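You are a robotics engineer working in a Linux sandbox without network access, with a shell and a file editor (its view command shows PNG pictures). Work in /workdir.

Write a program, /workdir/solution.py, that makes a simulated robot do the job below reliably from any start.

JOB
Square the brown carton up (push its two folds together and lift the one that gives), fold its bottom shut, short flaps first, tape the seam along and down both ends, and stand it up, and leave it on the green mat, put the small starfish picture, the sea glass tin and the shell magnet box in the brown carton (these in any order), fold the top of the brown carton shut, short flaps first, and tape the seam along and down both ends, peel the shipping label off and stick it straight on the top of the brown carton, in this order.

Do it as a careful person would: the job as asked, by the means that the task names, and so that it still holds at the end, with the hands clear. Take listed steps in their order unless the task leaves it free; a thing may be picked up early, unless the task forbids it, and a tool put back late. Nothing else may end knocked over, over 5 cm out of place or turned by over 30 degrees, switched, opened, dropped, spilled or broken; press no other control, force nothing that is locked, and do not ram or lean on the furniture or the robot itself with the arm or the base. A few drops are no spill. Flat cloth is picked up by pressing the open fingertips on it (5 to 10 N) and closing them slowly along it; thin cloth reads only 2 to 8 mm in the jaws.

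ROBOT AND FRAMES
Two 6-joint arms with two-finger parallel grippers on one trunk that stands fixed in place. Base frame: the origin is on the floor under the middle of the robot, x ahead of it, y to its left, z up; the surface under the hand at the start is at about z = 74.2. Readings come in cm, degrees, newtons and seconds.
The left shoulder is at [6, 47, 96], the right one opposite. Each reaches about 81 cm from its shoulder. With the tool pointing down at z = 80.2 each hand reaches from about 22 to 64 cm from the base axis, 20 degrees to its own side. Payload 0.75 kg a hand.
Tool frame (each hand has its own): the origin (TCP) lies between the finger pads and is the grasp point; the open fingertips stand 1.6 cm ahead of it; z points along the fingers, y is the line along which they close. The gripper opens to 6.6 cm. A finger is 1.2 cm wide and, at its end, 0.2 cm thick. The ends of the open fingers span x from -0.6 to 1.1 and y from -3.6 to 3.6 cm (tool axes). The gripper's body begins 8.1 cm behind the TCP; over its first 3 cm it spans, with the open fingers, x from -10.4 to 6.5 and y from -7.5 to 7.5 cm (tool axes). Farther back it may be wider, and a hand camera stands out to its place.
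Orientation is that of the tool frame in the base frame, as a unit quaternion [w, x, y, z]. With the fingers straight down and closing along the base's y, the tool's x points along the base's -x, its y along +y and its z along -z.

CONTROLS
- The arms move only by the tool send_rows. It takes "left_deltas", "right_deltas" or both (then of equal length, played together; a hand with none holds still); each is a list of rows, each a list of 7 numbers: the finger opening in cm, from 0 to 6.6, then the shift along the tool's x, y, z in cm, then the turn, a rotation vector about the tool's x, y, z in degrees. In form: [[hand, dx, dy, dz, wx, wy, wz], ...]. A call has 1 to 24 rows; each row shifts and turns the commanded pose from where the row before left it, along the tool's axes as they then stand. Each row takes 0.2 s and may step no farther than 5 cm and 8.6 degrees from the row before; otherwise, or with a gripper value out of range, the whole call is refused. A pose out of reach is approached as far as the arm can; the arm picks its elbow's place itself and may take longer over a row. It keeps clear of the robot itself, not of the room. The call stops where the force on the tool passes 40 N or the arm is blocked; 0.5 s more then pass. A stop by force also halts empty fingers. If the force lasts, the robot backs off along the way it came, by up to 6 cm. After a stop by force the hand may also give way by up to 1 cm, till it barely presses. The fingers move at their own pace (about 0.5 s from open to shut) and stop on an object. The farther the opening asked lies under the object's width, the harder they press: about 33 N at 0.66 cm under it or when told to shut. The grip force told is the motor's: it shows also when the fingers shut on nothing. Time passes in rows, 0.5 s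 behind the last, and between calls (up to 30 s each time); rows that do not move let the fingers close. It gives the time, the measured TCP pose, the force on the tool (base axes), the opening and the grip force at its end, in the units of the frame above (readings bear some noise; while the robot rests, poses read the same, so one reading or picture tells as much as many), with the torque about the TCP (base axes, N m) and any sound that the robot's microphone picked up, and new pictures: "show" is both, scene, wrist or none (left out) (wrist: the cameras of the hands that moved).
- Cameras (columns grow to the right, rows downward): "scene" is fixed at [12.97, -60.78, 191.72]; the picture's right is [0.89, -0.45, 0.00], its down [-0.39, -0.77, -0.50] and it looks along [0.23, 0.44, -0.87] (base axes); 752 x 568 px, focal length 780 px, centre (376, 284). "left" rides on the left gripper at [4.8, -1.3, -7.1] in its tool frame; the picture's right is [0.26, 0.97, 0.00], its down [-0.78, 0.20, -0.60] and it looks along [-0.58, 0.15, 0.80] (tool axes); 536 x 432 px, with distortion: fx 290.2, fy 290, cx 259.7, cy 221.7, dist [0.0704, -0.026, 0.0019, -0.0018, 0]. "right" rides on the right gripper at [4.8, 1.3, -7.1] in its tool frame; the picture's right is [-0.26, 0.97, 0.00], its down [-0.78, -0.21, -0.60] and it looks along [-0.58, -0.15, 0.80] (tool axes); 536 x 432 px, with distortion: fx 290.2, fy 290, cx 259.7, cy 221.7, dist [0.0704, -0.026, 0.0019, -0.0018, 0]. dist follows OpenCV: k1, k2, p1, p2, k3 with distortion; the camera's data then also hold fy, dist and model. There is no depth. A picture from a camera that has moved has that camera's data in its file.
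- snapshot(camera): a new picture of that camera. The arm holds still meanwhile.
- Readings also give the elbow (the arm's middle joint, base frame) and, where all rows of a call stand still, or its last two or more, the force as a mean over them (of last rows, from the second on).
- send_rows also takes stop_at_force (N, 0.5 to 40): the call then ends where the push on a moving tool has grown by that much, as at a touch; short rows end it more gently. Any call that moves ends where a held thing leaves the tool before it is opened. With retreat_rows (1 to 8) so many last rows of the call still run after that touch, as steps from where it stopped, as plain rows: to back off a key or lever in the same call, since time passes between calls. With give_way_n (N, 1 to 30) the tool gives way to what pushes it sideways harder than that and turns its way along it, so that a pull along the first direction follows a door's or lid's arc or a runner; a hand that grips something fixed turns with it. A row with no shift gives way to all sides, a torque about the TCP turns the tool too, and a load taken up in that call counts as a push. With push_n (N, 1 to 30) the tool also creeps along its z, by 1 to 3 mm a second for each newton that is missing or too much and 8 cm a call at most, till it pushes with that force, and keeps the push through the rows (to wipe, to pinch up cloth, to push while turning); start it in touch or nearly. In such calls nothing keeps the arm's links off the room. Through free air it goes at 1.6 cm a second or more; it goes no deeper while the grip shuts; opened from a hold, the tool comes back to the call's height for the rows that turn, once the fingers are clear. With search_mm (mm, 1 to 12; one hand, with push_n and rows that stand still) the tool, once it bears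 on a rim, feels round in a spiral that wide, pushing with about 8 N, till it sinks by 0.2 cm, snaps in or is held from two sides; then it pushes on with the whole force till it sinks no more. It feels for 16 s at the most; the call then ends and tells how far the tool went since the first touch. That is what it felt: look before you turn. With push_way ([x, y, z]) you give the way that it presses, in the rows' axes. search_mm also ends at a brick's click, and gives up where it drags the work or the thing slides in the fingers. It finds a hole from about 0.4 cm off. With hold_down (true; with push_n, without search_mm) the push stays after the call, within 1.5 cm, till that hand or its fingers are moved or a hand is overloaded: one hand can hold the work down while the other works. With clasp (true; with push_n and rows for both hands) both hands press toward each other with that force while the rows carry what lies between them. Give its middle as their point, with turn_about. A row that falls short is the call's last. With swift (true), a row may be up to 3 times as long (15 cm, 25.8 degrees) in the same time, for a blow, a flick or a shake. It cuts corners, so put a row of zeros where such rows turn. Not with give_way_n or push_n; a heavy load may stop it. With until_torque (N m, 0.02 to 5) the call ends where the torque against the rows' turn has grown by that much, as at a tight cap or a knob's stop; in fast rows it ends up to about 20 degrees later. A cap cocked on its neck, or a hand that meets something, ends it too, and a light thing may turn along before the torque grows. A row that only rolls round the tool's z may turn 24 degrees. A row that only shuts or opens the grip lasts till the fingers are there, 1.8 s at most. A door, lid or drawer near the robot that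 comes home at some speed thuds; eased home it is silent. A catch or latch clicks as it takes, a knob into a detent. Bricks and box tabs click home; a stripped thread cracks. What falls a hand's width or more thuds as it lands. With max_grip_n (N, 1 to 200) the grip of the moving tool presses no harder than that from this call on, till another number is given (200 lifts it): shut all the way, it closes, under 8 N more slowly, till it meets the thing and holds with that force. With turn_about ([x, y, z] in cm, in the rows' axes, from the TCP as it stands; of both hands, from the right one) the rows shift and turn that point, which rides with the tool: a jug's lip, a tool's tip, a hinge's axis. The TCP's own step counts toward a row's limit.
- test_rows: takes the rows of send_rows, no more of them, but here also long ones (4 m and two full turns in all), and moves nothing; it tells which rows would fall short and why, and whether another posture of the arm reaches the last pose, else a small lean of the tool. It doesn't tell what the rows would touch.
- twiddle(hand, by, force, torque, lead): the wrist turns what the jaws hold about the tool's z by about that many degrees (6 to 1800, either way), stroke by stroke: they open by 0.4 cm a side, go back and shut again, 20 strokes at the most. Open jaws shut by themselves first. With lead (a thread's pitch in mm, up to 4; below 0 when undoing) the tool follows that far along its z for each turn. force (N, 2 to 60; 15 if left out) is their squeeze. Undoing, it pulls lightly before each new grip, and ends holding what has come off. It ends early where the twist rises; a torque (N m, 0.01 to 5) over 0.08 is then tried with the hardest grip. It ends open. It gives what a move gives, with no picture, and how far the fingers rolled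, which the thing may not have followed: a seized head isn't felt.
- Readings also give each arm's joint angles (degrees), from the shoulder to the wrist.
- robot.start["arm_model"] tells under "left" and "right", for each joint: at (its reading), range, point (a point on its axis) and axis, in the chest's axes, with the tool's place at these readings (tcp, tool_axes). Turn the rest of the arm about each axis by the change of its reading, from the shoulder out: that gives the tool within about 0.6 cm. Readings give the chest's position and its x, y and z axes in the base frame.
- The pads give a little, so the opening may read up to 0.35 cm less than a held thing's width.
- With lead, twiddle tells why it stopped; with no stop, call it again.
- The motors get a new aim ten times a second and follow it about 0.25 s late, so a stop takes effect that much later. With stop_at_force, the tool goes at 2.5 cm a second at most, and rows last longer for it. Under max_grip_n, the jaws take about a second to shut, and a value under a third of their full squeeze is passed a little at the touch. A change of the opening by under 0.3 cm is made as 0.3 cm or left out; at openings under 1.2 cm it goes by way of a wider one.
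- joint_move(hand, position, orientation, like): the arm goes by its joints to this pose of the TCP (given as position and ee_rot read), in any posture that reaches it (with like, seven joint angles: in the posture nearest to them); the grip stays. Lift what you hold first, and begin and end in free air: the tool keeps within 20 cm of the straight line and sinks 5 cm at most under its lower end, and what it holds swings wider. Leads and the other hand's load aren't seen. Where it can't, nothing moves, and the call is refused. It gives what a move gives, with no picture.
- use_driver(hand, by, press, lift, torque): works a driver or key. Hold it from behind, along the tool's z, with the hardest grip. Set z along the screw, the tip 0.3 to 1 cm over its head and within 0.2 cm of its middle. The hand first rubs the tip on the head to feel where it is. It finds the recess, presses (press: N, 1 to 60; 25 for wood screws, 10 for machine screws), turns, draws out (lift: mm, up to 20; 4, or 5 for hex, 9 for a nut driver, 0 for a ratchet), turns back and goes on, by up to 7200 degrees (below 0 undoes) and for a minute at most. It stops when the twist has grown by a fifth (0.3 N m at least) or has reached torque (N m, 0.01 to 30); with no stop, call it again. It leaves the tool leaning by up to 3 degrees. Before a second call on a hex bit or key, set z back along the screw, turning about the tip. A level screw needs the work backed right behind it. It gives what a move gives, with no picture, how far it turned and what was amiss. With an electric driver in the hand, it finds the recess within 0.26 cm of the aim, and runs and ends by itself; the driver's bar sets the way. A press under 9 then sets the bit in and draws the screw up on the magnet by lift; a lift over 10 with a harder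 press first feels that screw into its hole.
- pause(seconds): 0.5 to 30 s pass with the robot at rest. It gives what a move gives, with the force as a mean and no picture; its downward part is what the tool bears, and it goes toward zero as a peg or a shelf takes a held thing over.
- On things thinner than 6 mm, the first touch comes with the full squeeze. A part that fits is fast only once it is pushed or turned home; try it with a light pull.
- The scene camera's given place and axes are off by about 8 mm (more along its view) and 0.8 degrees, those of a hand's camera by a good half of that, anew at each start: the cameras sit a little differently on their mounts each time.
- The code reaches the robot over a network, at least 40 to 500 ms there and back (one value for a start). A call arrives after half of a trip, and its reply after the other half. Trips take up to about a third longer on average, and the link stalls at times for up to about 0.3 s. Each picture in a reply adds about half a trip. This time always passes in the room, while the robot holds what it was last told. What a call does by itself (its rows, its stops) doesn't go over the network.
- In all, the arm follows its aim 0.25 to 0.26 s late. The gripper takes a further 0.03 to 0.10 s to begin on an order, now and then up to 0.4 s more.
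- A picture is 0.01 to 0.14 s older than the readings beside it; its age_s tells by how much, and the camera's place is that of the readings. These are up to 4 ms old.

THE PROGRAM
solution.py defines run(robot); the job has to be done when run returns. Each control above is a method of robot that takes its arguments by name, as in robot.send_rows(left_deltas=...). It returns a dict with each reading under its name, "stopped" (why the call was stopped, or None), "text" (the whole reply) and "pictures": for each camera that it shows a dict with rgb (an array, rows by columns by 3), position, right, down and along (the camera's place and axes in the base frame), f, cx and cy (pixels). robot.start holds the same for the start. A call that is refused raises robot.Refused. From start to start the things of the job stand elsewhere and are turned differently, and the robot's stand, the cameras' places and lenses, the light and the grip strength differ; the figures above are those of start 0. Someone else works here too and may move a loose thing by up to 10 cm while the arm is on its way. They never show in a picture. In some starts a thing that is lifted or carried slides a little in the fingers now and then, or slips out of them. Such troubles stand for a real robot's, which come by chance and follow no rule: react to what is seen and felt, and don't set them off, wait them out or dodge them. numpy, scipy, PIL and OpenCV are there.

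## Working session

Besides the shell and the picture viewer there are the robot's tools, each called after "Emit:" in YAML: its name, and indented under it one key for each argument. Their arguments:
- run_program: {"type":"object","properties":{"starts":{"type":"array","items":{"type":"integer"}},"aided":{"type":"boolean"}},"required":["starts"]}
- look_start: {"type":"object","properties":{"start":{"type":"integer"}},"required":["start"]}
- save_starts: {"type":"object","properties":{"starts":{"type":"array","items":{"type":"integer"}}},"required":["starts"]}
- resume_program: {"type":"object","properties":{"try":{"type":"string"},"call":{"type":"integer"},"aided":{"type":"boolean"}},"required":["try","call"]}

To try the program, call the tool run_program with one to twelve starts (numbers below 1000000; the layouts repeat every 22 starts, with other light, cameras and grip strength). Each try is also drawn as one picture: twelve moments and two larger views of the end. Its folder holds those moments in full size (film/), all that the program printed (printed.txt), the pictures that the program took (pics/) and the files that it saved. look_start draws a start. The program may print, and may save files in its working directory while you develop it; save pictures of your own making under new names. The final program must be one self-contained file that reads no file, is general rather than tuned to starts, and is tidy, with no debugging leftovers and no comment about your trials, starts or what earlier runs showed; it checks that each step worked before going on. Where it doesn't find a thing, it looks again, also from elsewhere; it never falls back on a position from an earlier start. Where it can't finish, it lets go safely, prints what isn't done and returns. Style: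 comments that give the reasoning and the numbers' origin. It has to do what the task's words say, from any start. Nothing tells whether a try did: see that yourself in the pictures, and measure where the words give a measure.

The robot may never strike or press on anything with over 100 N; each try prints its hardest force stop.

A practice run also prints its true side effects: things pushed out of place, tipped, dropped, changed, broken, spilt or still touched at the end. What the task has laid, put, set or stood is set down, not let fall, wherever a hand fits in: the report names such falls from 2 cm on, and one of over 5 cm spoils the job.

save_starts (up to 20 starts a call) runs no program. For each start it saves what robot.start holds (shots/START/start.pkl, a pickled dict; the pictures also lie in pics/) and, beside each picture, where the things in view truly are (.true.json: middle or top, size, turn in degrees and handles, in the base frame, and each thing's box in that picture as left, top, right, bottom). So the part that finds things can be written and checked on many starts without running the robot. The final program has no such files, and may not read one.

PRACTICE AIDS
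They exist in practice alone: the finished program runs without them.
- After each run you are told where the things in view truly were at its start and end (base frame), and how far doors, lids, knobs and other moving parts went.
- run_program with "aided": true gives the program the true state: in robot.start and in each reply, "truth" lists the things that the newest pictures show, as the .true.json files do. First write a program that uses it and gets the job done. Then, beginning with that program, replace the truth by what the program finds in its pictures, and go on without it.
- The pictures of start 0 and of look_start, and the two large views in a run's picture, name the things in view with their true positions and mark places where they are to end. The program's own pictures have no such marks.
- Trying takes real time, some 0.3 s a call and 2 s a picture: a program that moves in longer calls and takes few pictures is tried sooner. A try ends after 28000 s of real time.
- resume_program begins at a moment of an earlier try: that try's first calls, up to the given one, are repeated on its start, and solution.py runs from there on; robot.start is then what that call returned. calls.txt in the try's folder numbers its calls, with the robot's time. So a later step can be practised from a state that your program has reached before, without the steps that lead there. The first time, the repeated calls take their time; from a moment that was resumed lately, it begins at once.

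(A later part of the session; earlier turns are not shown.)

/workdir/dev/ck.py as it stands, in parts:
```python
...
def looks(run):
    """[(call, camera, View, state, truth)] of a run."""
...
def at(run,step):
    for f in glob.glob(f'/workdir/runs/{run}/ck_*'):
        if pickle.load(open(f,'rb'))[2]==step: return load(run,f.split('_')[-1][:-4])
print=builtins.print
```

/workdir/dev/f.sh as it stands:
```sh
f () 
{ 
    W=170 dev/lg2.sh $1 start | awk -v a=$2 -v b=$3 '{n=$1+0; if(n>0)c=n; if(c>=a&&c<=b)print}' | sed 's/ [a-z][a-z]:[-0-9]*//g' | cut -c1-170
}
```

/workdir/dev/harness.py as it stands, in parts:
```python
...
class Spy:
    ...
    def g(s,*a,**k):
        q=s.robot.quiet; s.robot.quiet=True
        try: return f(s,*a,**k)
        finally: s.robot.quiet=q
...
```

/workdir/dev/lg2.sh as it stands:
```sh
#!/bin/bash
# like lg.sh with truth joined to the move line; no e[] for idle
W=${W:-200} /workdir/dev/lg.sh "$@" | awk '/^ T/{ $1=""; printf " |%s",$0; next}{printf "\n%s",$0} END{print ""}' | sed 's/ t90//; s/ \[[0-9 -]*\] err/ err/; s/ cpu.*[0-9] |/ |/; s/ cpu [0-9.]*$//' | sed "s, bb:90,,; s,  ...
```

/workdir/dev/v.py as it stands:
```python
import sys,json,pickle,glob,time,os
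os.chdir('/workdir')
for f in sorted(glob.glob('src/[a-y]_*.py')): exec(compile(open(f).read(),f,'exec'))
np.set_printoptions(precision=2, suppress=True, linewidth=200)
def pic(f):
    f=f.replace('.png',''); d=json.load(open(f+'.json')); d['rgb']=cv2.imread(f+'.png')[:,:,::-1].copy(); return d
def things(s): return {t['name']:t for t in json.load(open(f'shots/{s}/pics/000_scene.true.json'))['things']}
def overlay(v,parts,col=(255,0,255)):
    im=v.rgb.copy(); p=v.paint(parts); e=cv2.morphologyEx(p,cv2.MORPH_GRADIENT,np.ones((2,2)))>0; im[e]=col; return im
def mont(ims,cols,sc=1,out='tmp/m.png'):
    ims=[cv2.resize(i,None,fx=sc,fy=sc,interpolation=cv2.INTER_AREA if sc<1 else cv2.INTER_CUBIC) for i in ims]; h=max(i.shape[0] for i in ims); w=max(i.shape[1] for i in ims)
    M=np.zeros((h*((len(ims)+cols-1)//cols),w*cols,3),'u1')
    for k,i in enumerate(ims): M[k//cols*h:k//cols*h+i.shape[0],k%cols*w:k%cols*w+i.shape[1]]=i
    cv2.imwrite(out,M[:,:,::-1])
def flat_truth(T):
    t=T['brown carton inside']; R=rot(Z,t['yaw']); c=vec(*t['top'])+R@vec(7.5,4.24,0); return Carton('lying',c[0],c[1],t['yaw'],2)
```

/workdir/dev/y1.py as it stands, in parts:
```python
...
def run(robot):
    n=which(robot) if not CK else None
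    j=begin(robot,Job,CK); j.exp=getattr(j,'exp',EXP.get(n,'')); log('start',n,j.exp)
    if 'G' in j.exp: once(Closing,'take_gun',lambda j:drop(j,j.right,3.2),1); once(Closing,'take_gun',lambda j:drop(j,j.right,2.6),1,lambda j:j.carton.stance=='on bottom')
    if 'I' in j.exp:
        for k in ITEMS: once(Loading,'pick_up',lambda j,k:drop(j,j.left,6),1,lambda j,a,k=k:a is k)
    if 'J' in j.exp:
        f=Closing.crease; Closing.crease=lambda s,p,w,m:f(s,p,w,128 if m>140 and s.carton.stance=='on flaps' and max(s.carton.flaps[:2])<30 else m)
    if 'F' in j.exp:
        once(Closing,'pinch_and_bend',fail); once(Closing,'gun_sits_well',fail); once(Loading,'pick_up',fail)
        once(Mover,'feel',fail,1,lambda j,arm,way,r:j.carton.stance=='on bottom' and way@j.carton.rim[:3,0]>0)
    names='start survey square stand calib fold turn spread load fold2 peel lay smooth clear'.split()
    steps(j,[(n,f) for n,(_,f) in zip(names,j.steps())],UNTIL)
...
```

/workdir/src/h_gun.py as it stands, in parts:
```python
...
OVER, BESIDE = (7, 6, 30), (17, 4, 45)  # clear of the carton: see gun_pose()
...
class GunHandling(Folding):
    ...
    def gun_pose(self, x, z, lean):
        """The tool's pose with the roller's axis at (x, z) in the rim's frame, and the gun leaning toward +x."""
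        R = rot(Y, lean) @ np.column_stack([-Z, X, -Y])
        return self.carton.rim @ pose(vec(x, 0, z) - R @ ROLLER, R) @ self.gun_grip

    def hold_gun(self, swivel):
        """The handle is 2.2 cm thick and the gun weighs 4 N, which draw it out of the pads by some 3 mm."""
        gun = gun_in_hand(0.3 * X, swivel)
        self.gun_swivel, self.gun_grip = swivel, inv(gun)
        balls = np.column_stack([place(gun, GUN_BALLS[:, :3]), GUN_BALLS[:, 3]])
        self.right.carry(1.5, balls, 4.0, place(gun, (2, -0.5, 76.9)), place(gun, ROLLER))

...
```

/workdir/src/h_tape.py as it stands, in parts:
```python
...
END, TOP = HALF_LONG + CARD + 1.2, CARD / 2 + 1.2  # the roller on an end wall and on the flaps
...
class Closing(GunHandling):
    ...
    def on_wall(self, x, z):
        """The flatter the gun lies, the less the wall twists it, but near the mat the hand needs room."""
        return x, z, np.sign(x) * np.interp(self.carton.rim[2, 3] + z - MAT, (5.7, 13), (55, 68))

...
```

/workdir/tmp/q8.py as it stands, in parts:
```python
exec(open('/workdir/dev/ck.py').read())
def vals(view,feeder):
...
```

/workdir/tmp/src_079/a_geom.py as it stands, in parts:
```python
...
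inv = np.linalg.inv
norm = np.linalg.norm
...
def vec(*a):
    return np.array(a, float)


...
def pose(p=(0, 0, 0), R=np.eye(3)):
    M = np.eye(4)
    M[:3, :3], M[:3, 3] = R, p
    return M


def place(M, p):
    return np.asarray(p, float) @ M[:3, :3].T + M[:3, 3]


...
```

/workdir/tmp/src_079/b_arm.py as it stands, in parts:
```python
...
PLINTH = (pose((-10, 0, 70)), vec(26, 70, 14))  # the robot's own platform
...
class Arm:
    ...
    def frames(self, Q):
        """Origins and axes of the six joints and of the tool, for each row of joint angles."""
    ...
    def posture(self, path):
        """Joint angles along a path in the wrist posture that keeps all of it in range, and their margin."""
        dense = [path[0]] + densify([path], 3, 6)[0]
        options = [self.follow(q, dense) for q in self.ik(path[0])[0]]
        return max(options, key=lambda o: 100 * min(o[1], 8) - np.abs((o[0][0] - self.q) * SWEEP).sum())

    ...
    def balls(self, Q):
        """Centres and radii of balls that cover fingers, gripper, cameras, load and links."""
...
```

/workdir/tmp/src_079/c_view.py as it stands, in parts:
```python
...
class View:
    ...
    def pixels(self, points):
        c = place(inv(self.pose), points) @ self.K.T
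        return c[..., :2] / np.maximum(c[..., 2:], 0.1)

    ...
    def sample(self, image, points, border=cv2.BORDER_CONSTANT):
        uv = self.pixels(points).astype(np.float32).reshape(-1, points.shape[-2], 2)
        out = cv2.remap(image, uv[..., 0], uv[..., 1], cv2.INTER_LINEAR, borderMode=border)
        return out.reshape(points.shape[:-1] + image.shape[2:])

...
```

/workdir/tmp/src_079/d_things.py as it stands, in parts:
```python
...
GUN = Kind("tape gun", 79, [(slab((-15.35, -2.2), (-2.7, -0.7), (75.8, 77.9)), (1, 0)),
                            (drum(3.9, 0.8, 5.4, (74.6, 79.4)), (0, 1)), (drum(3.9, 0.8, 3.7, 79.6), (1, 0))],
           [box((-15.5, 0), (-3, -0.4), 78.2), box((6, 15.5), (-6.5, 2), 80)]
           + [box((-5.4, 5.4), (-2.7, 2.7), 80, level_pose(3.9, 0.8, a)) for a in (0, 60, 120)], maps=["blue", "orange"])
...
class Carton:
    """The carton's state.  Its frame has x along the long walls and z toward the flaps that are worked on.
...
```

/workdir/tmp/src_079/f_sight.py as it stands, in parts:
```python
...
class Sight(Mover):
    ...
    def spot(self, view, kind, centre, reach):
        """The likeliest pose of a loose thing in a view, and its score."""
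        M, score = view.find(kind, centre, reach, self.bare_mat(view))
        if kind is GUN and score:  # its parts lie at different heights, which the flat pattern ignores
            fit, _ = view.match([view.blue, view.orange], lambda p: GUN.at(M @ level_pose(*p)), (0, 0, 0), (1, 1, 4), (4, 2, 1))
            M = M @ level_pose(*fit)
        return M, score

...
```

```bash
cd /workdir; cat > tmp/q9.py <<'EOF'
exec(open('/workdir/dev/ck.py').read())
j=at('081_start57','fold2'); R=j.right; j.places.pop(GUN,None)
j.carton=Carton('on bottom',39.4,-7.7,-48,90,(90,)*4)
def rep(p,sw):
    j.hold_gun(sw); Q,m=R.posture([j.gun_pose(*BESIDE),j.gun_pose(0,TOP,15),j.gun_pose(*p)]); P,r=R.balls(Q[-1:]); P=P[0]; M,half=PLINTH
    e=np.abs((P-M[:3,3])@M[:3,:3])-half; g=norm(np.maximum(e,0),axis=-1)+np.minimum(e.max(-1),0)-r; k=g.argmin(); f=R.frames(Q[-1])
    print(np.round(p,1),sw,'m%.0f'%m,np.round(Q[-1]),'plinth %.1f'%g[k],k,np.round(P[k],1),r[k],'wrist',np.round(f[4][0][0],1),'elbow',np.round(f[2][0][0],1))
for sw in (4.8,9.1,13.1):
    for p in (j.on_wall(-12.5,-0.8),j.on_wall(-12.5,-1.5),j.on_wall(-12.5,-3.2),(-12.5,-0.8,-60),(-12.5,-4.7,-60)): rep(p,sw)
EOF
python3 tmp/q9.py; . dev/f.sh; f 081_start10 806 835 | cut -c1-120; grep "bare\|swivel" runs/081_start10/log.txt | tr '\n' ' '
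```

```text
[-12.5  -0.8 -60.8] 4.8 m29 [  90.   41.   89.   66.  -60. -105.] plinth 4.4 8 [12.1  7.8 91. ] 2.6 wrist [ 6.   0.  95.7] elbow [  6.1 -23.1 114.9]
[-12.5  -1.5 -59.6] 4.8 m29 [  90.   41.   90.   65.  -60. -103.] plinth 4.1 8 [12.2  7.6 90.7] 2.6 wrist [ 6.2 -0.2 95.4] elbow [  6.2 -23.  114.9]
[-12.5  -3.2 -56.6] 4.8 m29 [ 89.  41.  92.  64. -60. -98.] plinth 3.2 8 [12.5  7.3 89.8] 2.6 wrist [ 6.7 -0.7 94.5] elbow [  6.4 -22.9 114.7]
[-12.5  -0.8 -60. ] 4.8 m30 [  90.   40.   90.   66.  -60. -105.] plinth 4.6 8 [12.2  7.7 91.2] 2.6 wrist [ 6.2 -0.1 96. ] elbow [  6.1 -23.2 115.1]
[-12.5  -4.7 -60. ] 4.8 m25 [  90.   45.   89.   63.  -62. -100.] plinth 0.7 8 [12.2  7.7 87.3] 2.6 wrist [ 6.2 -0.1 92.1] elbow [  6.1 -21.6 113. ]
[-12.5  -0.8 -60.8] 9.1 m29 [  91.   41.   86.   73.  -61. -111.] plinth 4.8 8 [11.7  8.4 91.4] 2.6 wrist [ 5.3  1.1 96.5] elbow [  5.7 -22.8 114.6]
[-12.5  -1.5 -59.6] 9.1 m29 [  91.   41.   87.   72.  -61. -109.] plinth 4.5 8 [11.8  8.2 91.1] 2.6 wrist [ 5.5  0.9 96.2] elbow [  5.8 -22.8 114.6]
[-12.5  -3.2 -56.6] 9.1 m28 [  90.   42.   88.   71.  -61. -104.] plinth 3.7 8 [12.1  7.9 90.3] 2.6 wrist [ 6.   0.4 95.3] elbow [  6.  -22.7 114.5]
[-12.5  -0.8 -60. ] 9.1 m29 [  91.   41.   86.   73.  -61. -110.] plinth 5.1 8 [11.7  8.3 91.7] 2.6 wrist [ 5.4  1.  96.7] elbow [  5.8 -23.  114.8]
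[-12.5  -4.7 -60. ] 9.1 m24 [  91.   46.   86.   70.  -62. -105.] plinth 1.2 8 [11.7  8.3 87.8] 2.6 wrist [ 5.4  1.  92.8] elbow [  5.7 -21.5 112.7]
[-12.5  -0.8 -60.8] 13.1 m28 [  92.   42.   82.   79.  -63. -116.] plinth 5.2 8 [11.3  9.  91.8] 2.6 wrist [ 4.7  2.3 97.2] elbow [  5.4 -22.5 114.2]
[-12.5  -1.5 -59.6] 13.1 m28 [  92.   42.   83.   78.  -62. -114.] plinth 4.9 8 [11.5  8.8 91.5] 2.6 wrist [ 4.9  2.  96.9] elbow [  5.5 -22.5 114.2]
[-12.5  -3.2 -56.6] 13.1 m28 [  91.   42.   85.   77.  -62. -109.] plinth 4.1 8 [11.8  8.5 90.7] 2.6 wrist [ 5.4  1.4 96.1] elbow [  5.7 -22.5 114.2]
[-12.5  -0.8 -60. ] 13.1 m28 [  92.   42.   83.   79.  -62. -115.] plinth 5.4 8 [11.4  8.9 92. ] 2.6 wrist [ 4.8  2.1 97.5] elbow [  5.5 -22.6 114.4]
[-12.5  -4.7 -60. ] 13.1 m24 [  92.   46.   83.   76.  -63. -110.] plinth 1.5 8 [11.4  8.9 88.1] 2.6 wrist [ 4.8  2.1 93.6] elbow [  5.4 -21.2 112.4]
806 r[32 0.8 83.3] e[-0.3 0.3 -0.1] F[-1 4 -5] g2.18 | C[46.5,-2.3,79.2] y-44 G[0.0 0.3 0.4] tw-0,1
807 r[32 0.7 83.1] e[-0.6 0.4 -0.3] F[-1 4 -6] g2.18 | C[46.5,-2.3,79.2] y-44 G[0.0 0.4 0.4] tw-0,1
808 r[32 0.5 83.3] e[-0.1 -0.2 0.1] F[-4 2 -4] g2.18 | C[46.5,-2.3,79.2] y-44 G[0.1 0.3 0.4] tw-1,1
809 r[32.3 1.1 82.9] e[0.2 0.4 2.1] F[-6 5 7] g2.18 | C[46.5,-2.3,79.2] y-44 G[-0.1 0.4 0.5] tw0,3
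810 r[31.5 1.3 81.5] e[0.2 -0.1 0.8] F[0 -2 -4] g2.18 | C[46.5,-2.3,79.2] y-44 G[-0.2 0.4 0.4] tw1,3
 swivel 4.8
811 r[31.5 1.5 83] e[0.1 0 -0.2] F[0 -1 -6] g2.18 | C[46.5,-2.3,79.2] y-44 G[-0.1 0.4 0.5] tw0,3
812 r[32.3 0.6 83.3] e[0.2 -0.1 0.2] F[-4 7 -5] g2.22 | C[46.5,-2.3,79.2] y-44 G[0.0 0.2 0.5] tw-2,3
813 r[32.5 0.5 83.5] e[0.2 -0.1 0.3] F[-5 8 -4] g2.22 | C[46.5,-2.3,79.2] y-44 G[-0.0 0.2 0.6] tw-2,4
814 r[32.5 0.5 83.6] e[0.1 0 0.4] F[-5 8 -4] g2.22 | C[46.5,-2.3,79.2] y-44 G[0.1 0.2 0.6] tw-3,4
815 r[32.5 1 82.9] e[0.1 0.6 2.1] F[-8 8 7] g2.18 | C[46.5,-2.3,79.2] y-44 G[-0.2 0.3 0.6] tw-0,5
816 r[32.4 1.3 82.7] e[0.7 0.2 1.9] F[1 -3 3] g2.18 | C[46.5,-2.3,79.2] y-44 G[-0.2 0.4 0.6] tw1,6
 swivel 8.8
817 r[31.7 1.2 83.5] e[0 0.1 0.3] F[0 -1 -4] g2.18 | C[46.5,-2.3,79.2] y-44 G[-0.3 0.5 0.8] tw1,8
818 r[32.7 0.2 83.6] e[0.3 -0.2 0.4] F[-5 8 -3] g2.26 | C[46.5,-2.4,79.2] y-44 G[-0.2 0.2 0.9] tw-3,9
819 r[32.8 0.1 83.7] e[0.1 0 0.5] F[-4 9 -3] g2.26 | C[46.5,-2.4,79.2] y-44 G[-0.3 0.2 0.8] tw-3,9
820 r[32.7 0.9 82.9] e[0.1 0.8 2.1] F[-8 8 8] g2.18 | C[46.5,-2.4,79.2] y-44 G[-0.5 0.2 0.9] tw-0,11
821 r[32.6 1.1 82.7] e[0.6 0.2 1.9] F[0 -2 2] g2.18 | C[46.5,-2.4,79.2] y-44 G[-0.4 0.4 0.9] tw1,11
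 swivel 0.8
822 r[31.8 0.9 82.9] e[-0.1 0 -0.3] F[-1 3 -6] g2.18 | C[46.5,-2.4,79.2] y-44 G[-0.2 0.3 0.4] tw-0,2
823 r[32.7 0.4 83.6] e[0.1 0.2 0.5] F[-5 8 -4] g2.26 | C[46.5,-2.4,79.2] y-44 G[-0.1 0.2 0.5] tw-3,4
824 r[32.9 0.7 83.3] e[0.3 0.6 2.5] F[-12 5 10] g2.22 | C[46.5,-2.4,79.2] y-44 G[-0.3 0.2 0.6] tw-2,4
 swivel 4.8
825 r[31.2 1.5 79.1] e[-0.2 0.1 0] F[1 3 -5] g2.22 | C[46.6,-2.4,79.2] y-44 G[-0.3 0.1 0.7] tw-3,7
826 r[27.2 5.2 79.3] e[-0.2 -0.1 -0.1] F[1 3 -6] g2.18 | C[46.6,-2.4,79.2] y-44 G[-0.4 0.2 0.4] tw-1,3
827 !! heard:snap
827 r[25.5 7 80] e[-0.1 0 -0.1] F[1 4 -7] g2.18 | C[46.6,-2.4,79.2] y-44 G[-0.4 0.2 0.5] tw-0,3
828 l[44.8 -3.6 84.9] e[-0.1 0.4 -0.3] F[-1 0 -1] g0.00 | C[46.5,-2.3,79.2] y-44 G[-0.4 0.2 0.5] tw-1,3
829 l[43 2.8 90.5] e[-0.1 0.1 -0.5] F[3 -3 0] g0.00 r[29.2 3.6 90.7] e[0 0.1 -0.3] F[1 4 -5] g2.18 | C[46.5,-2.3,79.2] y
 in hand [0.2 0 0.9 2.3] agree 0.94 | C[46.5,-2.3,79.2] y-44 G[-0.3 0.1 0.5] tw0,3
 swivel 4.8
   swivel 0.0    swivel 4.8    swivel 4.8    swivel 4.8    swivel 8.8    swivel 0.8    swivel 0.8    swivel 4.8    swivel -3.2    swivel 0.8    swivel 4.8    bare left False    bare right False    swivel 0.0    swivel 4.8    swivel 4.8    swivel 4.8    swivel 8.8    swivel 0.8    swivel 4.8    swivel 4.8    bare left False    bare right False 
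```

```bash
cd /workdir; cat > tmp/q10.py <<'EOF'
exec(open('/workdir/dev/ck.py').read())
ims=[]
L=looks('081_start10')
sel=[x for x in L if x[1]=='right' and (225<x[0]<260 or 825<x[0]<860)]
for c,cam,make,st,tr in sel[:6]:
    v=make(); im=v.rgb.copy(); cv2.putText(im,str(c),(5,25),0,0.8,(255,0,0),2); ims.append(im)
print([x[0] for x in sel])
mont(ims,3,0.9)
EOF
python3 tmp/q10.py
```

```text
[246, 249, 832, 844, 858]
```

View /workdir/tmp/m.png

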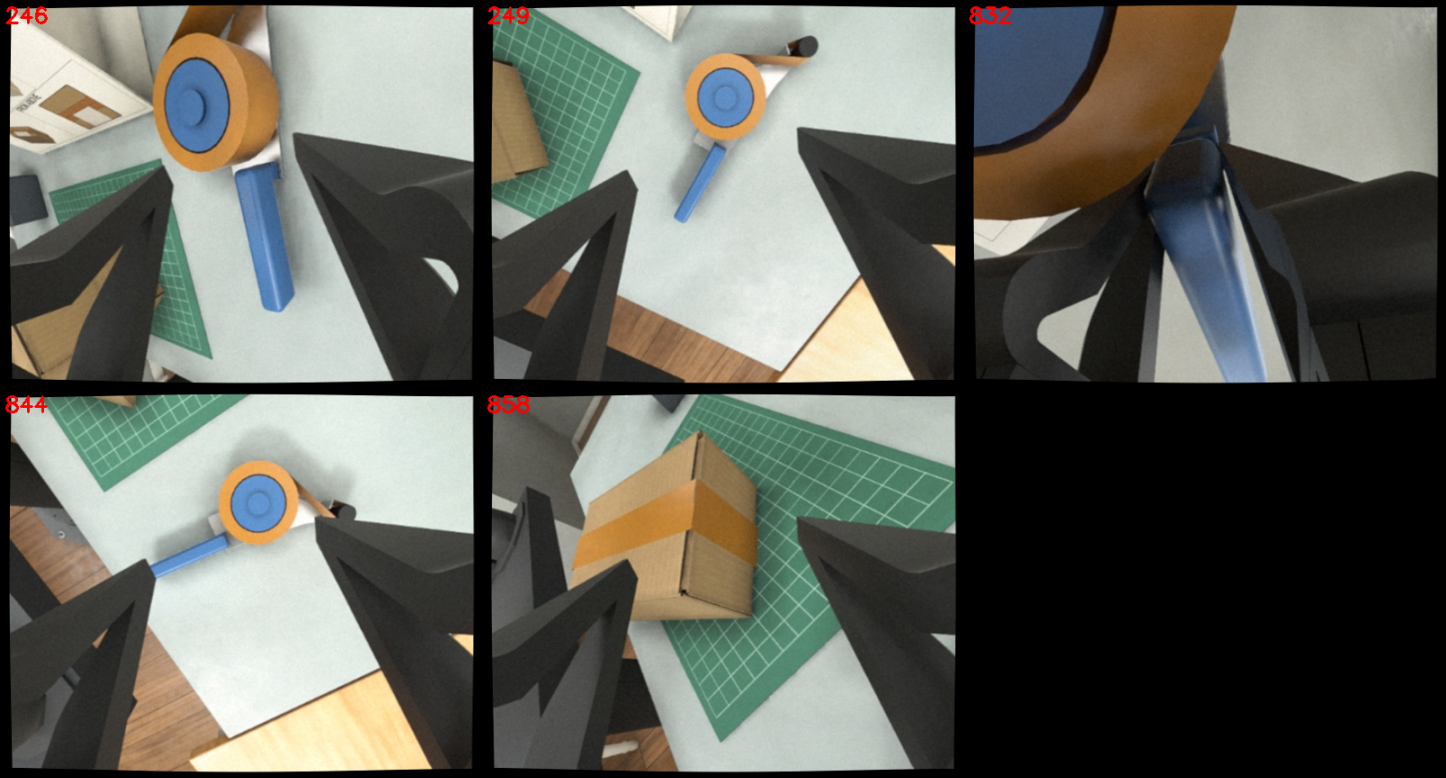

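```bash
cd /workdir; cat > tmp/q11.py <<'EOF'
exec(open('/workdir/dev/ck.py').read())
ims=[]
for run in ('081_start10','081_start44','081_start35','081_start31','081_start41','081_start36','081_start57'):
    j=at(run,'square')
    for c,cam,make,st,tr in looks(run):
        if cam=='right' and GUN in st['places'] and len(ims)<40:
            v=make(); M=st['places'][GUN]; cam_in=place(inv(M),v.pose[:3,3])
            u=v.pixels(place(M,vec(14,-4,79.4)))
            if not(30<u[0]<500 and 30<u[1]<400) or cam_in[2]>120: continue
            M2,sc=Sight.spot(j,v,GUN,M[:2,3],14)
            if sc<0.6: continue
            cam_in=place(inv(M2),v.pose[:3,3])
            xs,ys=np.arange(7,18,1/30),np.arange(2,-9,-1/30)
            P=np.stack(np.meshgrid(xs,ys,[79.4]),-1)[:,:,0]; im=v.sample(v.rgb,place(M2,P),cv2.BORDER_CONSTANT).copy()
            im=np.uint8(255*(im/255.)**0.6)
            cv2.circle(im,(int((14.15-7)*30),int((2+5.1)*30)),36,(255,0,255),1); cv2.putText(im,'%d,%d,%d'%tuple(cam_in),(5,20),0,0.6,(255,0,0),2)
            ims.append((norm(cam_in[:2]-(14,-4))/(cam_in[2]-79),im))
ims.sort(key=lambda t:t[0]); print(len(ims))
mont([i for _,i in ims[:6]+ims[-2:]],4,1)
EOF
python3 tmp/q11.py
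```

```text
Traceback (most recent call last):
  File "/workdir/tmp/q11.py", line 10, in <module>
    M2,sc=Sight.spot(j,v,GUN,M[:2,3],14)
          ~~~~~~~~~~^^^^^^^^^^^^^^^^^^^^
  File "<string>", line 100, in h
  File "<string>", line 122, in _spot
AttributeError: 'Job' object has no attribute 'robot'
```

View /workdir/tmp/m.png

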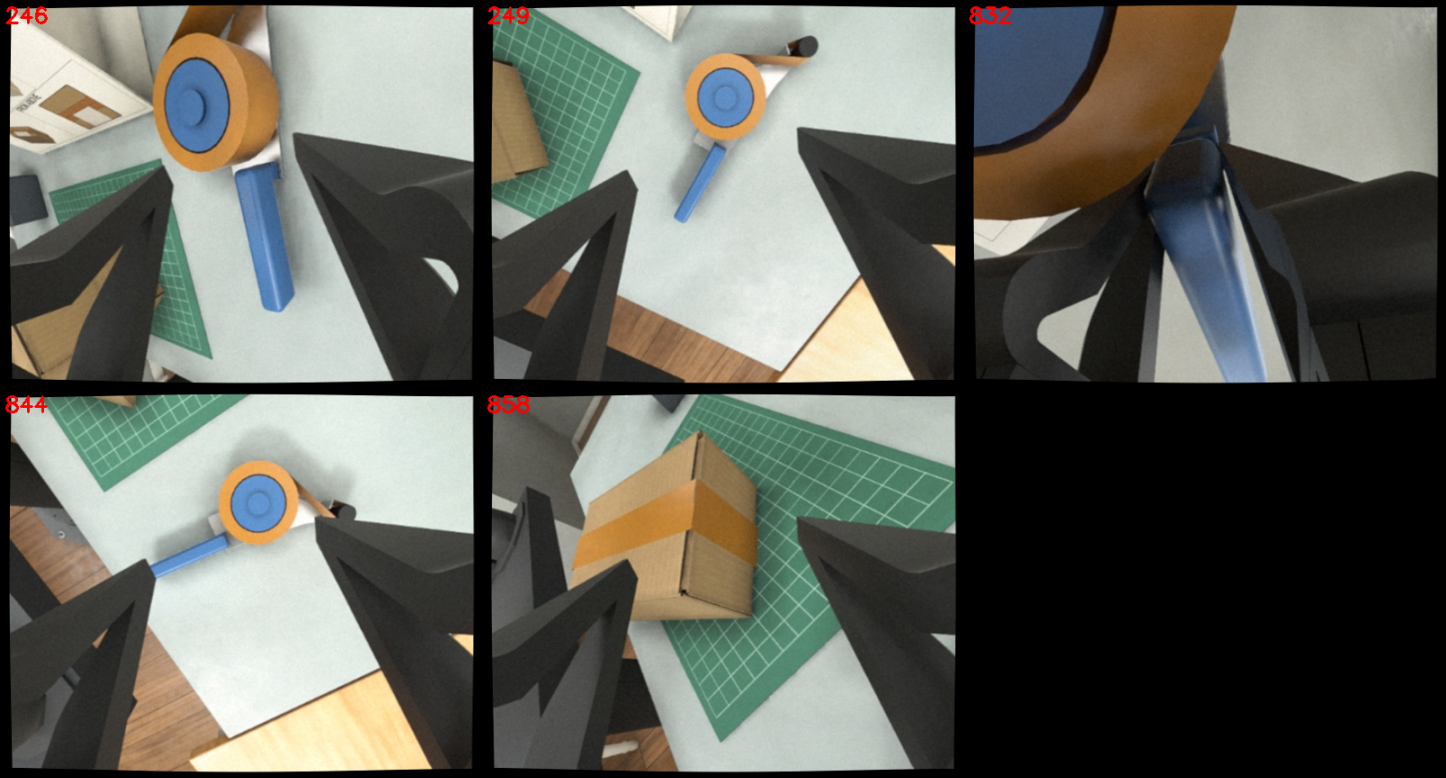

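```bash
cd /workdir; wc -l src/*.py; cat src/g_square.py
```

```text
   123 src/a_geom.py
   420 src/b_arm.py
   148 src/c_view.py
   145 src/d_things.py
   102 src/e_calib.py
   232 src/f_sight.py
   153 src/g_square.py
   129 src/h_close.py
   180 src/h_gun.py
   185 src/h_tape.py
    83 src/i_turn.py
   116 src/j_load.py
   130 src/k_label.py
    96 src/l_job.py
     6 src/z_run.py
  2248 total
# ----------------------------------------------------------------------------
# Squaring the carton up and standing it on its top flaps.
# ----------------------------------------------------------------------------
SPRUNG = 76  # the skew that the carton keeps by itself


class Squaring(Sight):
    def reach_for_carton(self, paths_for, grip, **loose):
        """Bring the hands to the paths for the carton; it may be moved meanwhile, so look again from there."""
        for _ in range(4):
            self.approach(paths_for(self.carton), grip)
            moved = self.find_carton(**loose)
            paths = paths_for(self.carton)
            if moved < 1.7:
                self.approach({arm: path for arm, path in paths.items() if not arm.leads_into(path)}, grip)
                self.go({arm: path[0] for arm, path in paths.items()}, 1)
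                return paths
        raise Trouble("the carton does not stay in its place")

    def squaring_paths(self, carton):
        """Fingertip poses, in a frame under the middle of the lower wall: the walls are 22 and 15 cm."""
        base = level_pose(carton.x, carton.y, carton.turn, MAT) @ pose(-X * HALF_SHORT * cos(carton.skew))

        def at(x, z, tilt):
            return base @ tip_at(vec(x, 0, z), pointing(X, tilt, -Y))

        def fold(angle, out=0.0):
            """The right fold swings round the lower wall's right edge, against the flank of the finger.

            That flank has to face the left fold: if it faced higher, the carton would ride up it.
            """
            aside, under = np.interp(angle, (2, 10, 45), (0.3, 0, 0.2)), np.interp(angle, (2, 10, 45), (0.87, 0.45, 1.2))
            return at(11 + aside + out + 15 * cos(angle), CARD - under + 15 * sin(angle), np.interp(angle, (10, 45), (-22, -5)))

        first = carton.skew if carton.skew > 8 else 2
        # The left fingertip stays on the mat; its hand leans back before the left wall rises against it.
        left = [at(-13, 7, 30), at(-12.5, 1.5, 30), at(-12.3, 0, 30), at(-11.3, 0, 30)]
        right = [shifted(fold(first, 2), 6 * Z), shifted(fold(first, 1.5), Z), fold(first, 1.2), fold(first)]
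        for angle in np.interp(range(7), (0, 1, 2, 6), (first + 8, first + 17, first + 27, 92)):
            left.append(at(-11.2, 0, np.interp(angle, (50, 92), (30, 45))))
            right.append(fold(angle))
        # Let go at 90 degrees it would fall flat again.  Folded on to 130 it springs back to about 76.
        for angle in (6, 12, 20, 28, 37, 45, 30, 15, 5, 0):
            left.append(at(11 - 21.9 * cos(angle), 0.4 + 21.9 * sin(angle), 45 + angle / 4))
            right.append(at(10.7, 14.3, -8 - angle / 2))
        left += [at(-12.5, 2, 45), at(-15, 8, 45)]
        right += [at(16, 14.3, -15), at(19, 20, -15)]
        return {self.left: left, self.right: right}

    def slide_carton(self, goal, within=1.2):
        """Slide the flat or shut carton under two fingertips, which grip it better than the mat does."""
        def paths_for(carton):
            flat = carton.stance == "lying"
            top = level_pose(carton.x, carton.y, carton.turn, MAT + 0.9) if flat else shifted(carton.rim, CARD * Z)
            spots = ((-10, 0), (11, 0)) if flat else ((-7, 4.5), (7, -4.5))  # beside the tape
            return {arm: [arm.reaching(place(top, (*spot, z))) for z in (6, 2, 0)] for arm, spot in zip(self.arms, spots)}

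        for force in (6, 9, 12):
            if self.carton.off(goal) < within:
                break
            paths = self.reach_for_carton(paths_for, 0)
            start, push = self.carton, {arm: -force * Z for arm in self.arms}
            way = [paths_for(start.changed(share * vec(goal.x - start.x, goal.y - start.y, goal.turn - start.turn, 0)))
                   for share in (0.25, 0.5, 0.75, 1)]
            self.go({arm: path[1:] for arm, path in paths.items()}, 1)
            self.press(push)
            self.go({arm: [paths[arm][2] for paths in way] for arm in self.arms}, 1, 2)
            self.let_up(*self.arms)
            self.go({arm: path[0] for arm, path in way[-1].items()})
            self.find_carton(goal)

    def squaring_place(self):
        """Where both hands have the most room: mostly aslant, with the right fold beside the gun's slim handle."""
        def room(carton):
            paths = [(arm, path[1:18:2]) for arm, path in self.squaring_paths(carton).items()]
            paths.append((self.left, self.standing_path(carton.squared(SPRUNG))))
            return min(arm.room(path, self.things()) for arm, path in paths)

        places = [self.carton.but(x=x, y=y, turn=turn) for x, turn in ((37, -120), (38.5, -115), (41, -110))
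                  for y in (-10, -8.5, -11.5, -7, -13)]
        return max(places, key=lambda carton: min(room(carton), 2))

    def square_up(self):
        left, right = self.arms
        for force in (22, 27, 30):
            if self.carton.skew < 8:
                self.slide_carton(self.squaring_place())
            paths = self.reach_for_carton(self.squaring_paths, 0)
            along = self.carton.frame[:3, 0] * (force if self.carton.skew < 12 else 3)
            down = -Z * (self.carton.skew <= 8)  # a flat fold is so low that the fingertip has to feel the table

            def run(first, last, step, **options):
                self.go({arm: path[first:last + 1] for arm, path in paths.items()}, step, **options)

            run(1, 1, 1)
            self.settle(left, right)
            run(2, 2, 0.4, push={left: -4 * Z, right: 3 * down})
            run(3, 3, 0.4)
            # Nearly flat, the carton only starts to open under about 20 N; lifted without that it tips as a plank.
            self.press({left: along - 4 * Z, right: down - along})
            run(4, 4, 0.4, push={right: -along})
            run(5, 6, 0.7, push={left: along / 10 - 2 * Z, right: -along / 10})
            run(7, 10, 0.7, push={left: 0 * Z, right: 0 * Z})
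            run(11, 22, 0.7)
            self.carton = self.carton.squared(SPRUNG)
            self.park(right, left)
            self.find_carton(self.carton, self.carton.squared(4), skew=20)
            if self.carton.skew > 60:
                return
        raise Trouble("the carton did not square up")

    def taping_place(self, stance):
        """Across the right arm's line of reach, and so near that its shoulder bears the gun at the far end."""
        return Carton(stance, np.clip(self.mat[0, 3] - 3, 40, 42), -7, -47)

    def standing_path(self, carton):
        goal = self.taping_place("on flaps")
        at = vec(HALF_SHORT * cos(carton.skew) - 6.5, HALF_SHORT * sin(carton.skew) + CARD / 2, HALF_WALL + FLAP - 2)
        R = axes((sin(20), 0, -cos(20)), x=-X)  # this slant keeps the forearm's roll in range
        # The hand comes in sloping by 12 degrees, which keeps the wrist off the robot's platform.
        reach = [carton.frame @ pose(at + back * Z, rot(X, -12) @ R) for back in (5, 0)]
        # The carton hangs from the flap's crease and droops, so it is carried high until it is upright.
        return reach + [shifted(blend(carton.frame, goal.frame, share), lift * Z) @ pose(at, R) for share, lift in
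                        ((0, 7), (0.2, 11), (0.4, 11), (0.6, 10), (0.8, 8), (1, 5), (1, 1.5), (1, -0.2))]

    def stand_on_top_flaps(self):
        """Take the upper bottom flap between the left fingers and swing the carton upright under it."""
        left = self.left
        for _ in range(4):
            path = self.reach_for_carton(lambda carton: {left: self.standing_path(carton)}, 4, skew=5)[left]
            lying, upright = self.carton, self.taping_place("on flaps").but(skew=self.carton.skew)
            self.go({left: path[1]}, 1)
            self.settle(left)
            self.set_grip(0, left, max_grip_n=200)
            try:
                left.carry(0.12)
                self.go({left: path[2:-1]}, 2, 5)
                self.settle(left)
                self.go({left: path[-1]}, 0.5)
                left.carry()
                states = [upright]
            except Slipped:
                states = [lying, lying.but(x=upright.x, y=upright.y, turn=-85), upright, upright.but(turn=-85)]
            self.set_grip(4, left)
            self.go({left: left.aim @ pose(-7 * Z)})
            self.carton = states[0]
            self.park(left)
            self.find_carton(*states, skew=8)
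            if self.carton.stance == "on flaps":
                return
        raise Trouble("the carton could not be stood on its top flaps")
```

```bash
cd /workdir; cat src/h_tape.py
```

```text
# ----------------------------------------------------------------------------
# Taping: up one end, along the seam and down the other end.  A point of the way
# is (x, z, lean), as in gun_pose().  About 1 N m twists the gun in the fingers,
# so it always leans the way that the roller is pushed.
# ----------------------------------------------------------------------------
END, TOP = HALF_LONG + CARD + 1.2, CARD / 2 + 1.2  # the roller on an end wall and on the flaps
LEG = -4.2  # each strip goes nearly half way down, short of the other's end


class Closing(GunHandling):
    taped = None  # the stance in which the carton was last taped

    def on_wall(self, x, z):
        """The flatter the gun lies, the less the wall twists it, but near the mat the hand needs room."""
        return x, z, np.sign(x) * np.interp(self.carton.rim[2, 3] + z - MAT, (5.7, 13), (55, 68))

    def roller_at(self, tool):
        return place(inv(self.carton.rim) @ tool, self.right.point)

    def roll(self, points, push=(0, 0), step=0.45):
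        """Take the roller through the points, while its push (x, z) grows to the one given."""
        right, push = self.right, self.carton.rim[:3, :3] @ vec(push[0], 0, push[1])
        self.go({right: [self.gun_pose(*point) for point in points]}, step, 4, push={right: push})
        if right.width > self.gun_width + 0.33:  # twisted by 15 degrees
            raise Trouble("the roller has caught")
        if right.width < self.gun_width - 0.15:
            raise Trouble("the tape gun has slid in the fingers")

    def find_wall(self, way):
        self.settle(self.right)
        if not self.feel(self.right, way * self.carton.rim[:3, 0], 4):
            raise Trouble("the roller did not meet the carton")
        return self.roller_at(self.right.aim)[0]

    def bear_on(self, point, force, sunk):
        """Press the roller on.  Where the carton yields or the gun twists the push fades, so the aim follows by up to 2 cm."""
        inward = vec(*unit(force), 0)
        for _ in range(3):
            self.roll([point + sunk * inward], force)
            beyond = -self.right.lag() @ self.carton.rim[:3, :3] @ inward[[0, 2, 1]]
            if beyond < 0.2 or sunk == 2:
                break
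            sunk = min(sunk + beyond, 2)
        return sunk

    def lay_tape(self, way, press):
        """Press the roller on and roll it along the way.  False if the tape does not stick.

        It sticks under 5 N or more and within 1.3 cm of the seam, and only then is the roll heard to rip.  While
        it is silent a harder press is tried, and then other swivels: 4 degrees move the roller by that much.
        """
        inward, sunk = vec(*unit(press), 0), 0
        for start, end in zip(way, way[1:]):
            swivel = self.gun_swivel
            for harder, change in ((0, 0), (2, 0), (2, 4), (2, -4)):
                if harder:
                    self.roll([end + (sunk - 1) * inward])
                    self.hold_gun(swivel + change)
                    self.roll([start + (sunk - 1) * inward])
                self.heard, force = "", press + harder * inward[:2]
                sunk = self.bear_on(start, force, sunk)
                # The tape's pull and the joints' friction hold the roller back with about 3 N.
                self.roll([end + sunk * inward], force + 3 * unit(np.subtract(end, start)[:2]))
                if "snap" in self.heard:
                    raise Trouble("the tape has torn off")
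                if "rip" in self.heard:
                    break
            else:
                self.hold_gun(swivel)
                return False
        return True

    def untwisted(self, x, z, lean):
        """A twist by the near wall that parts the fingers by 1 mm leaves the roller 14 mm behind: this makes up for it."""
        behind = np.clip(14 * (self.right.width - self.gun_width), 0, 3)
        return x - behind * cos(lean), z + behind * sin(lean), lean

    def tape_near_end(self):
        """Up the wall and over the edge.  Returns where the roller is to come down; None if the tape does not stick."""
        self.roll([BESIDE], step=2)
        self.find_carton()
        self.roll([self.on_wall(END + 2.3, LEG)], step=1)
        x = self.find_wall(-1)
        if not self.lay_tape([self.on_wall(x, z) for z in (LEG, LEG + 1.3, -0.3)], (-6.5, 0)):
            self.roll([self.on_wall(x + 3, LEG), BESIDE], step=1)
            return None
        self.roll([self.untwisted(*self.on_wall(x, 0.5))], (-5, 3))
        # A roller that is at all low catches on the flaps' ends, so it hops over them.
        self.roll([self.untwisted(x + 0.5, TOP + 1.5, 50)], (0, 3))
        self.roll([self.untwisted(x - 2, TOP + 1.5, 20)], (0, 2))
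        return self.untwisted(x - 2.5, TOP, 20)

    def tape_flaps(self, *way):
        if not self.lay_tape(way, (0, -7)):
            raise Trouble("the tape does not stick to the flaps")

    def hold_beside_seam(self):
        """The left hand makes way, and holds the carton down beside the tape.  Returns its way there."""
        left, rim, R = self.left, self.carton.rim, pointing(unit((1, -1, 0)), 45, -Z)
        way = [rim @ tip_at(vec(*at), R) for at in ((-6, 9, 7), (0, 5.5, 4), (0, 5.5, 0.4))]
        self.let_up(left)
        self.go({left: [shifted(left.aim, 2 * Z), shifted(left.aim, rim[:3, :3] @ vec(-4, 0, 6))]}, 1)
        left.grip = 0
        self.go({left: way[:2]})
        self.settle(left)
        self.go({left: way[2]}, 0.7)
        self.press({left: -16 * Z})
        self.find_carton()
        return way

    def tape_far_end(self, top):
        """Over the edge, which shows as the roller sinks under the top, and down the wall.  Returns the wall's x."""
        for beyond in (0, 0.5, 1, 1.5):
            if self.roller_at(self.right.read)[2] > top - 0.6:
                self.roll([(0.3 - END - beyond, top - 0.5, -40)], (-1, -4))
        self.roll([self.on_wall(-END - 1.2, -0.6)])
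        x = self.find_wall(1)
        self.lay_tape([self.on_wall(x, z) for z in (-0.8, LEG + 1, LEG - 0.5)], (6, 0))  # end_is_bare() sees whether it stuck
        return x

    def cut_tape(self, x):
        """Drawn away by 10 cm, the gun cuts it.  It swings about the hand, as the shoulder could not lift it farther out."""
        for away, rise, lean in ((1, -0.6, -30), (6.5, -0.3, -12), (9, 0.3, -3), (11, 1, 5), (14, 3, 10)):
            if away < 10 or not self.heard.endswith("snap"):
                self.roll([(x - away, LEG + rise, lean)], step=0.7)
        if not self.heard.endswith("snap"):
            raise Trouble("the tape was not cut")

    def tape_seam(self, most_swivel):
        """Begins with the left hand on the flaps.  Returns early, with it still there, where a new grip may help."""
        left, right = self.arms
        way = [self.on_wall(x, z) for x, z in ((END, LEG), (END, 0), (-END, 0), (-END, LEG))]
        self.take_gun([self.gun_pose(*point) for point in way[:2] + [(0, TOP, 15)] + way[2:] + [(-26, -2, 10)]])
        self.go({right: self.gun_pose(*OVER)}, 2, 4)
        self.settle(right)
        landing = self.gun_sits_well(most_swivel) and self.tape_near_end()
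        if not landing:
            return
        self.tape_flaps(landing, (4.5, TOP, 18), (0, TOP, 15))
        self.press({right: -6 * Z})
        top = self.roller_at(right.read)[2]
        holding = self.hold_beside_seam()  # half the seam is enough to keep the flaps shut
        self.tape_flaps((0, top, 15), (-5, top, 10), (1.7 - END, top, -15))
        x = self.tape_far_end(top)
        self.cut_tape(x)
        self.taped = self.carton.stance
        self.let_up(left)
        self.go({right: [self.gun_pose(x - 9, 1, 5), self.gun_pose(x - 4, 7, 10)], left: holding[1::-1]}, 1)
        self.travel(right, self.gun_pose(*OVER))
        self.gun_sits_well(most_swivel)

    def tape_up(self):
        for most_swivel in (11, 11, 18, 18, 18):
            try:
                self.tape_seam(most_swivel)
                self.put_gun_down()
            except Slipped:
                self.note_gun_slipped()
            if self.taped == self.carton.stance:
                return self.slide_gun(handy_place(self.gun_home))
        raise Trouble("the tape could not be got to stick")

    def end_is_bare(self, arm):
        """Look at the end wall on an arm's side: tape is redder than the card beside it by 0.5 in log colour."""
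        wall = shifted(self.carton.rim, -arm.side * (HALF_LONG + CARD) * self.carton.rim[:3, 0])
        inward = self.carton.turn + (0 if arm is self.left else 180)
        view = self.look_from(arm, place(wall, -2 * Z), 24, (50, 40, 60), inward + vec(0, -20, 20, -40, 40))
        self.park(arm)
        if view is None:
            return False
        middle, beside = (view.sample(view.redness - view.blueness, place(wall, slab([0], ys, (-1.5, -2, -2.5, -3)))[None])
                          for ys in ((-1, -0.5, 0, 0.5, 1), (-6, -5, -4.5, 4.5, 5, 6)))
        return np.median(middle) < np.median(beside) + 0.15

    def close_end(self):
        if self.taped != self.carton.stance:
            self.fold_shut()
            self.tape_up()
        self.park(self.right, self.left)
        self.find_carton()
        if any(self.end_is_bare(arm) for arm in self.arms):
            self.taped = None
            raise Trouble("the tape does not reach down both ends")
```

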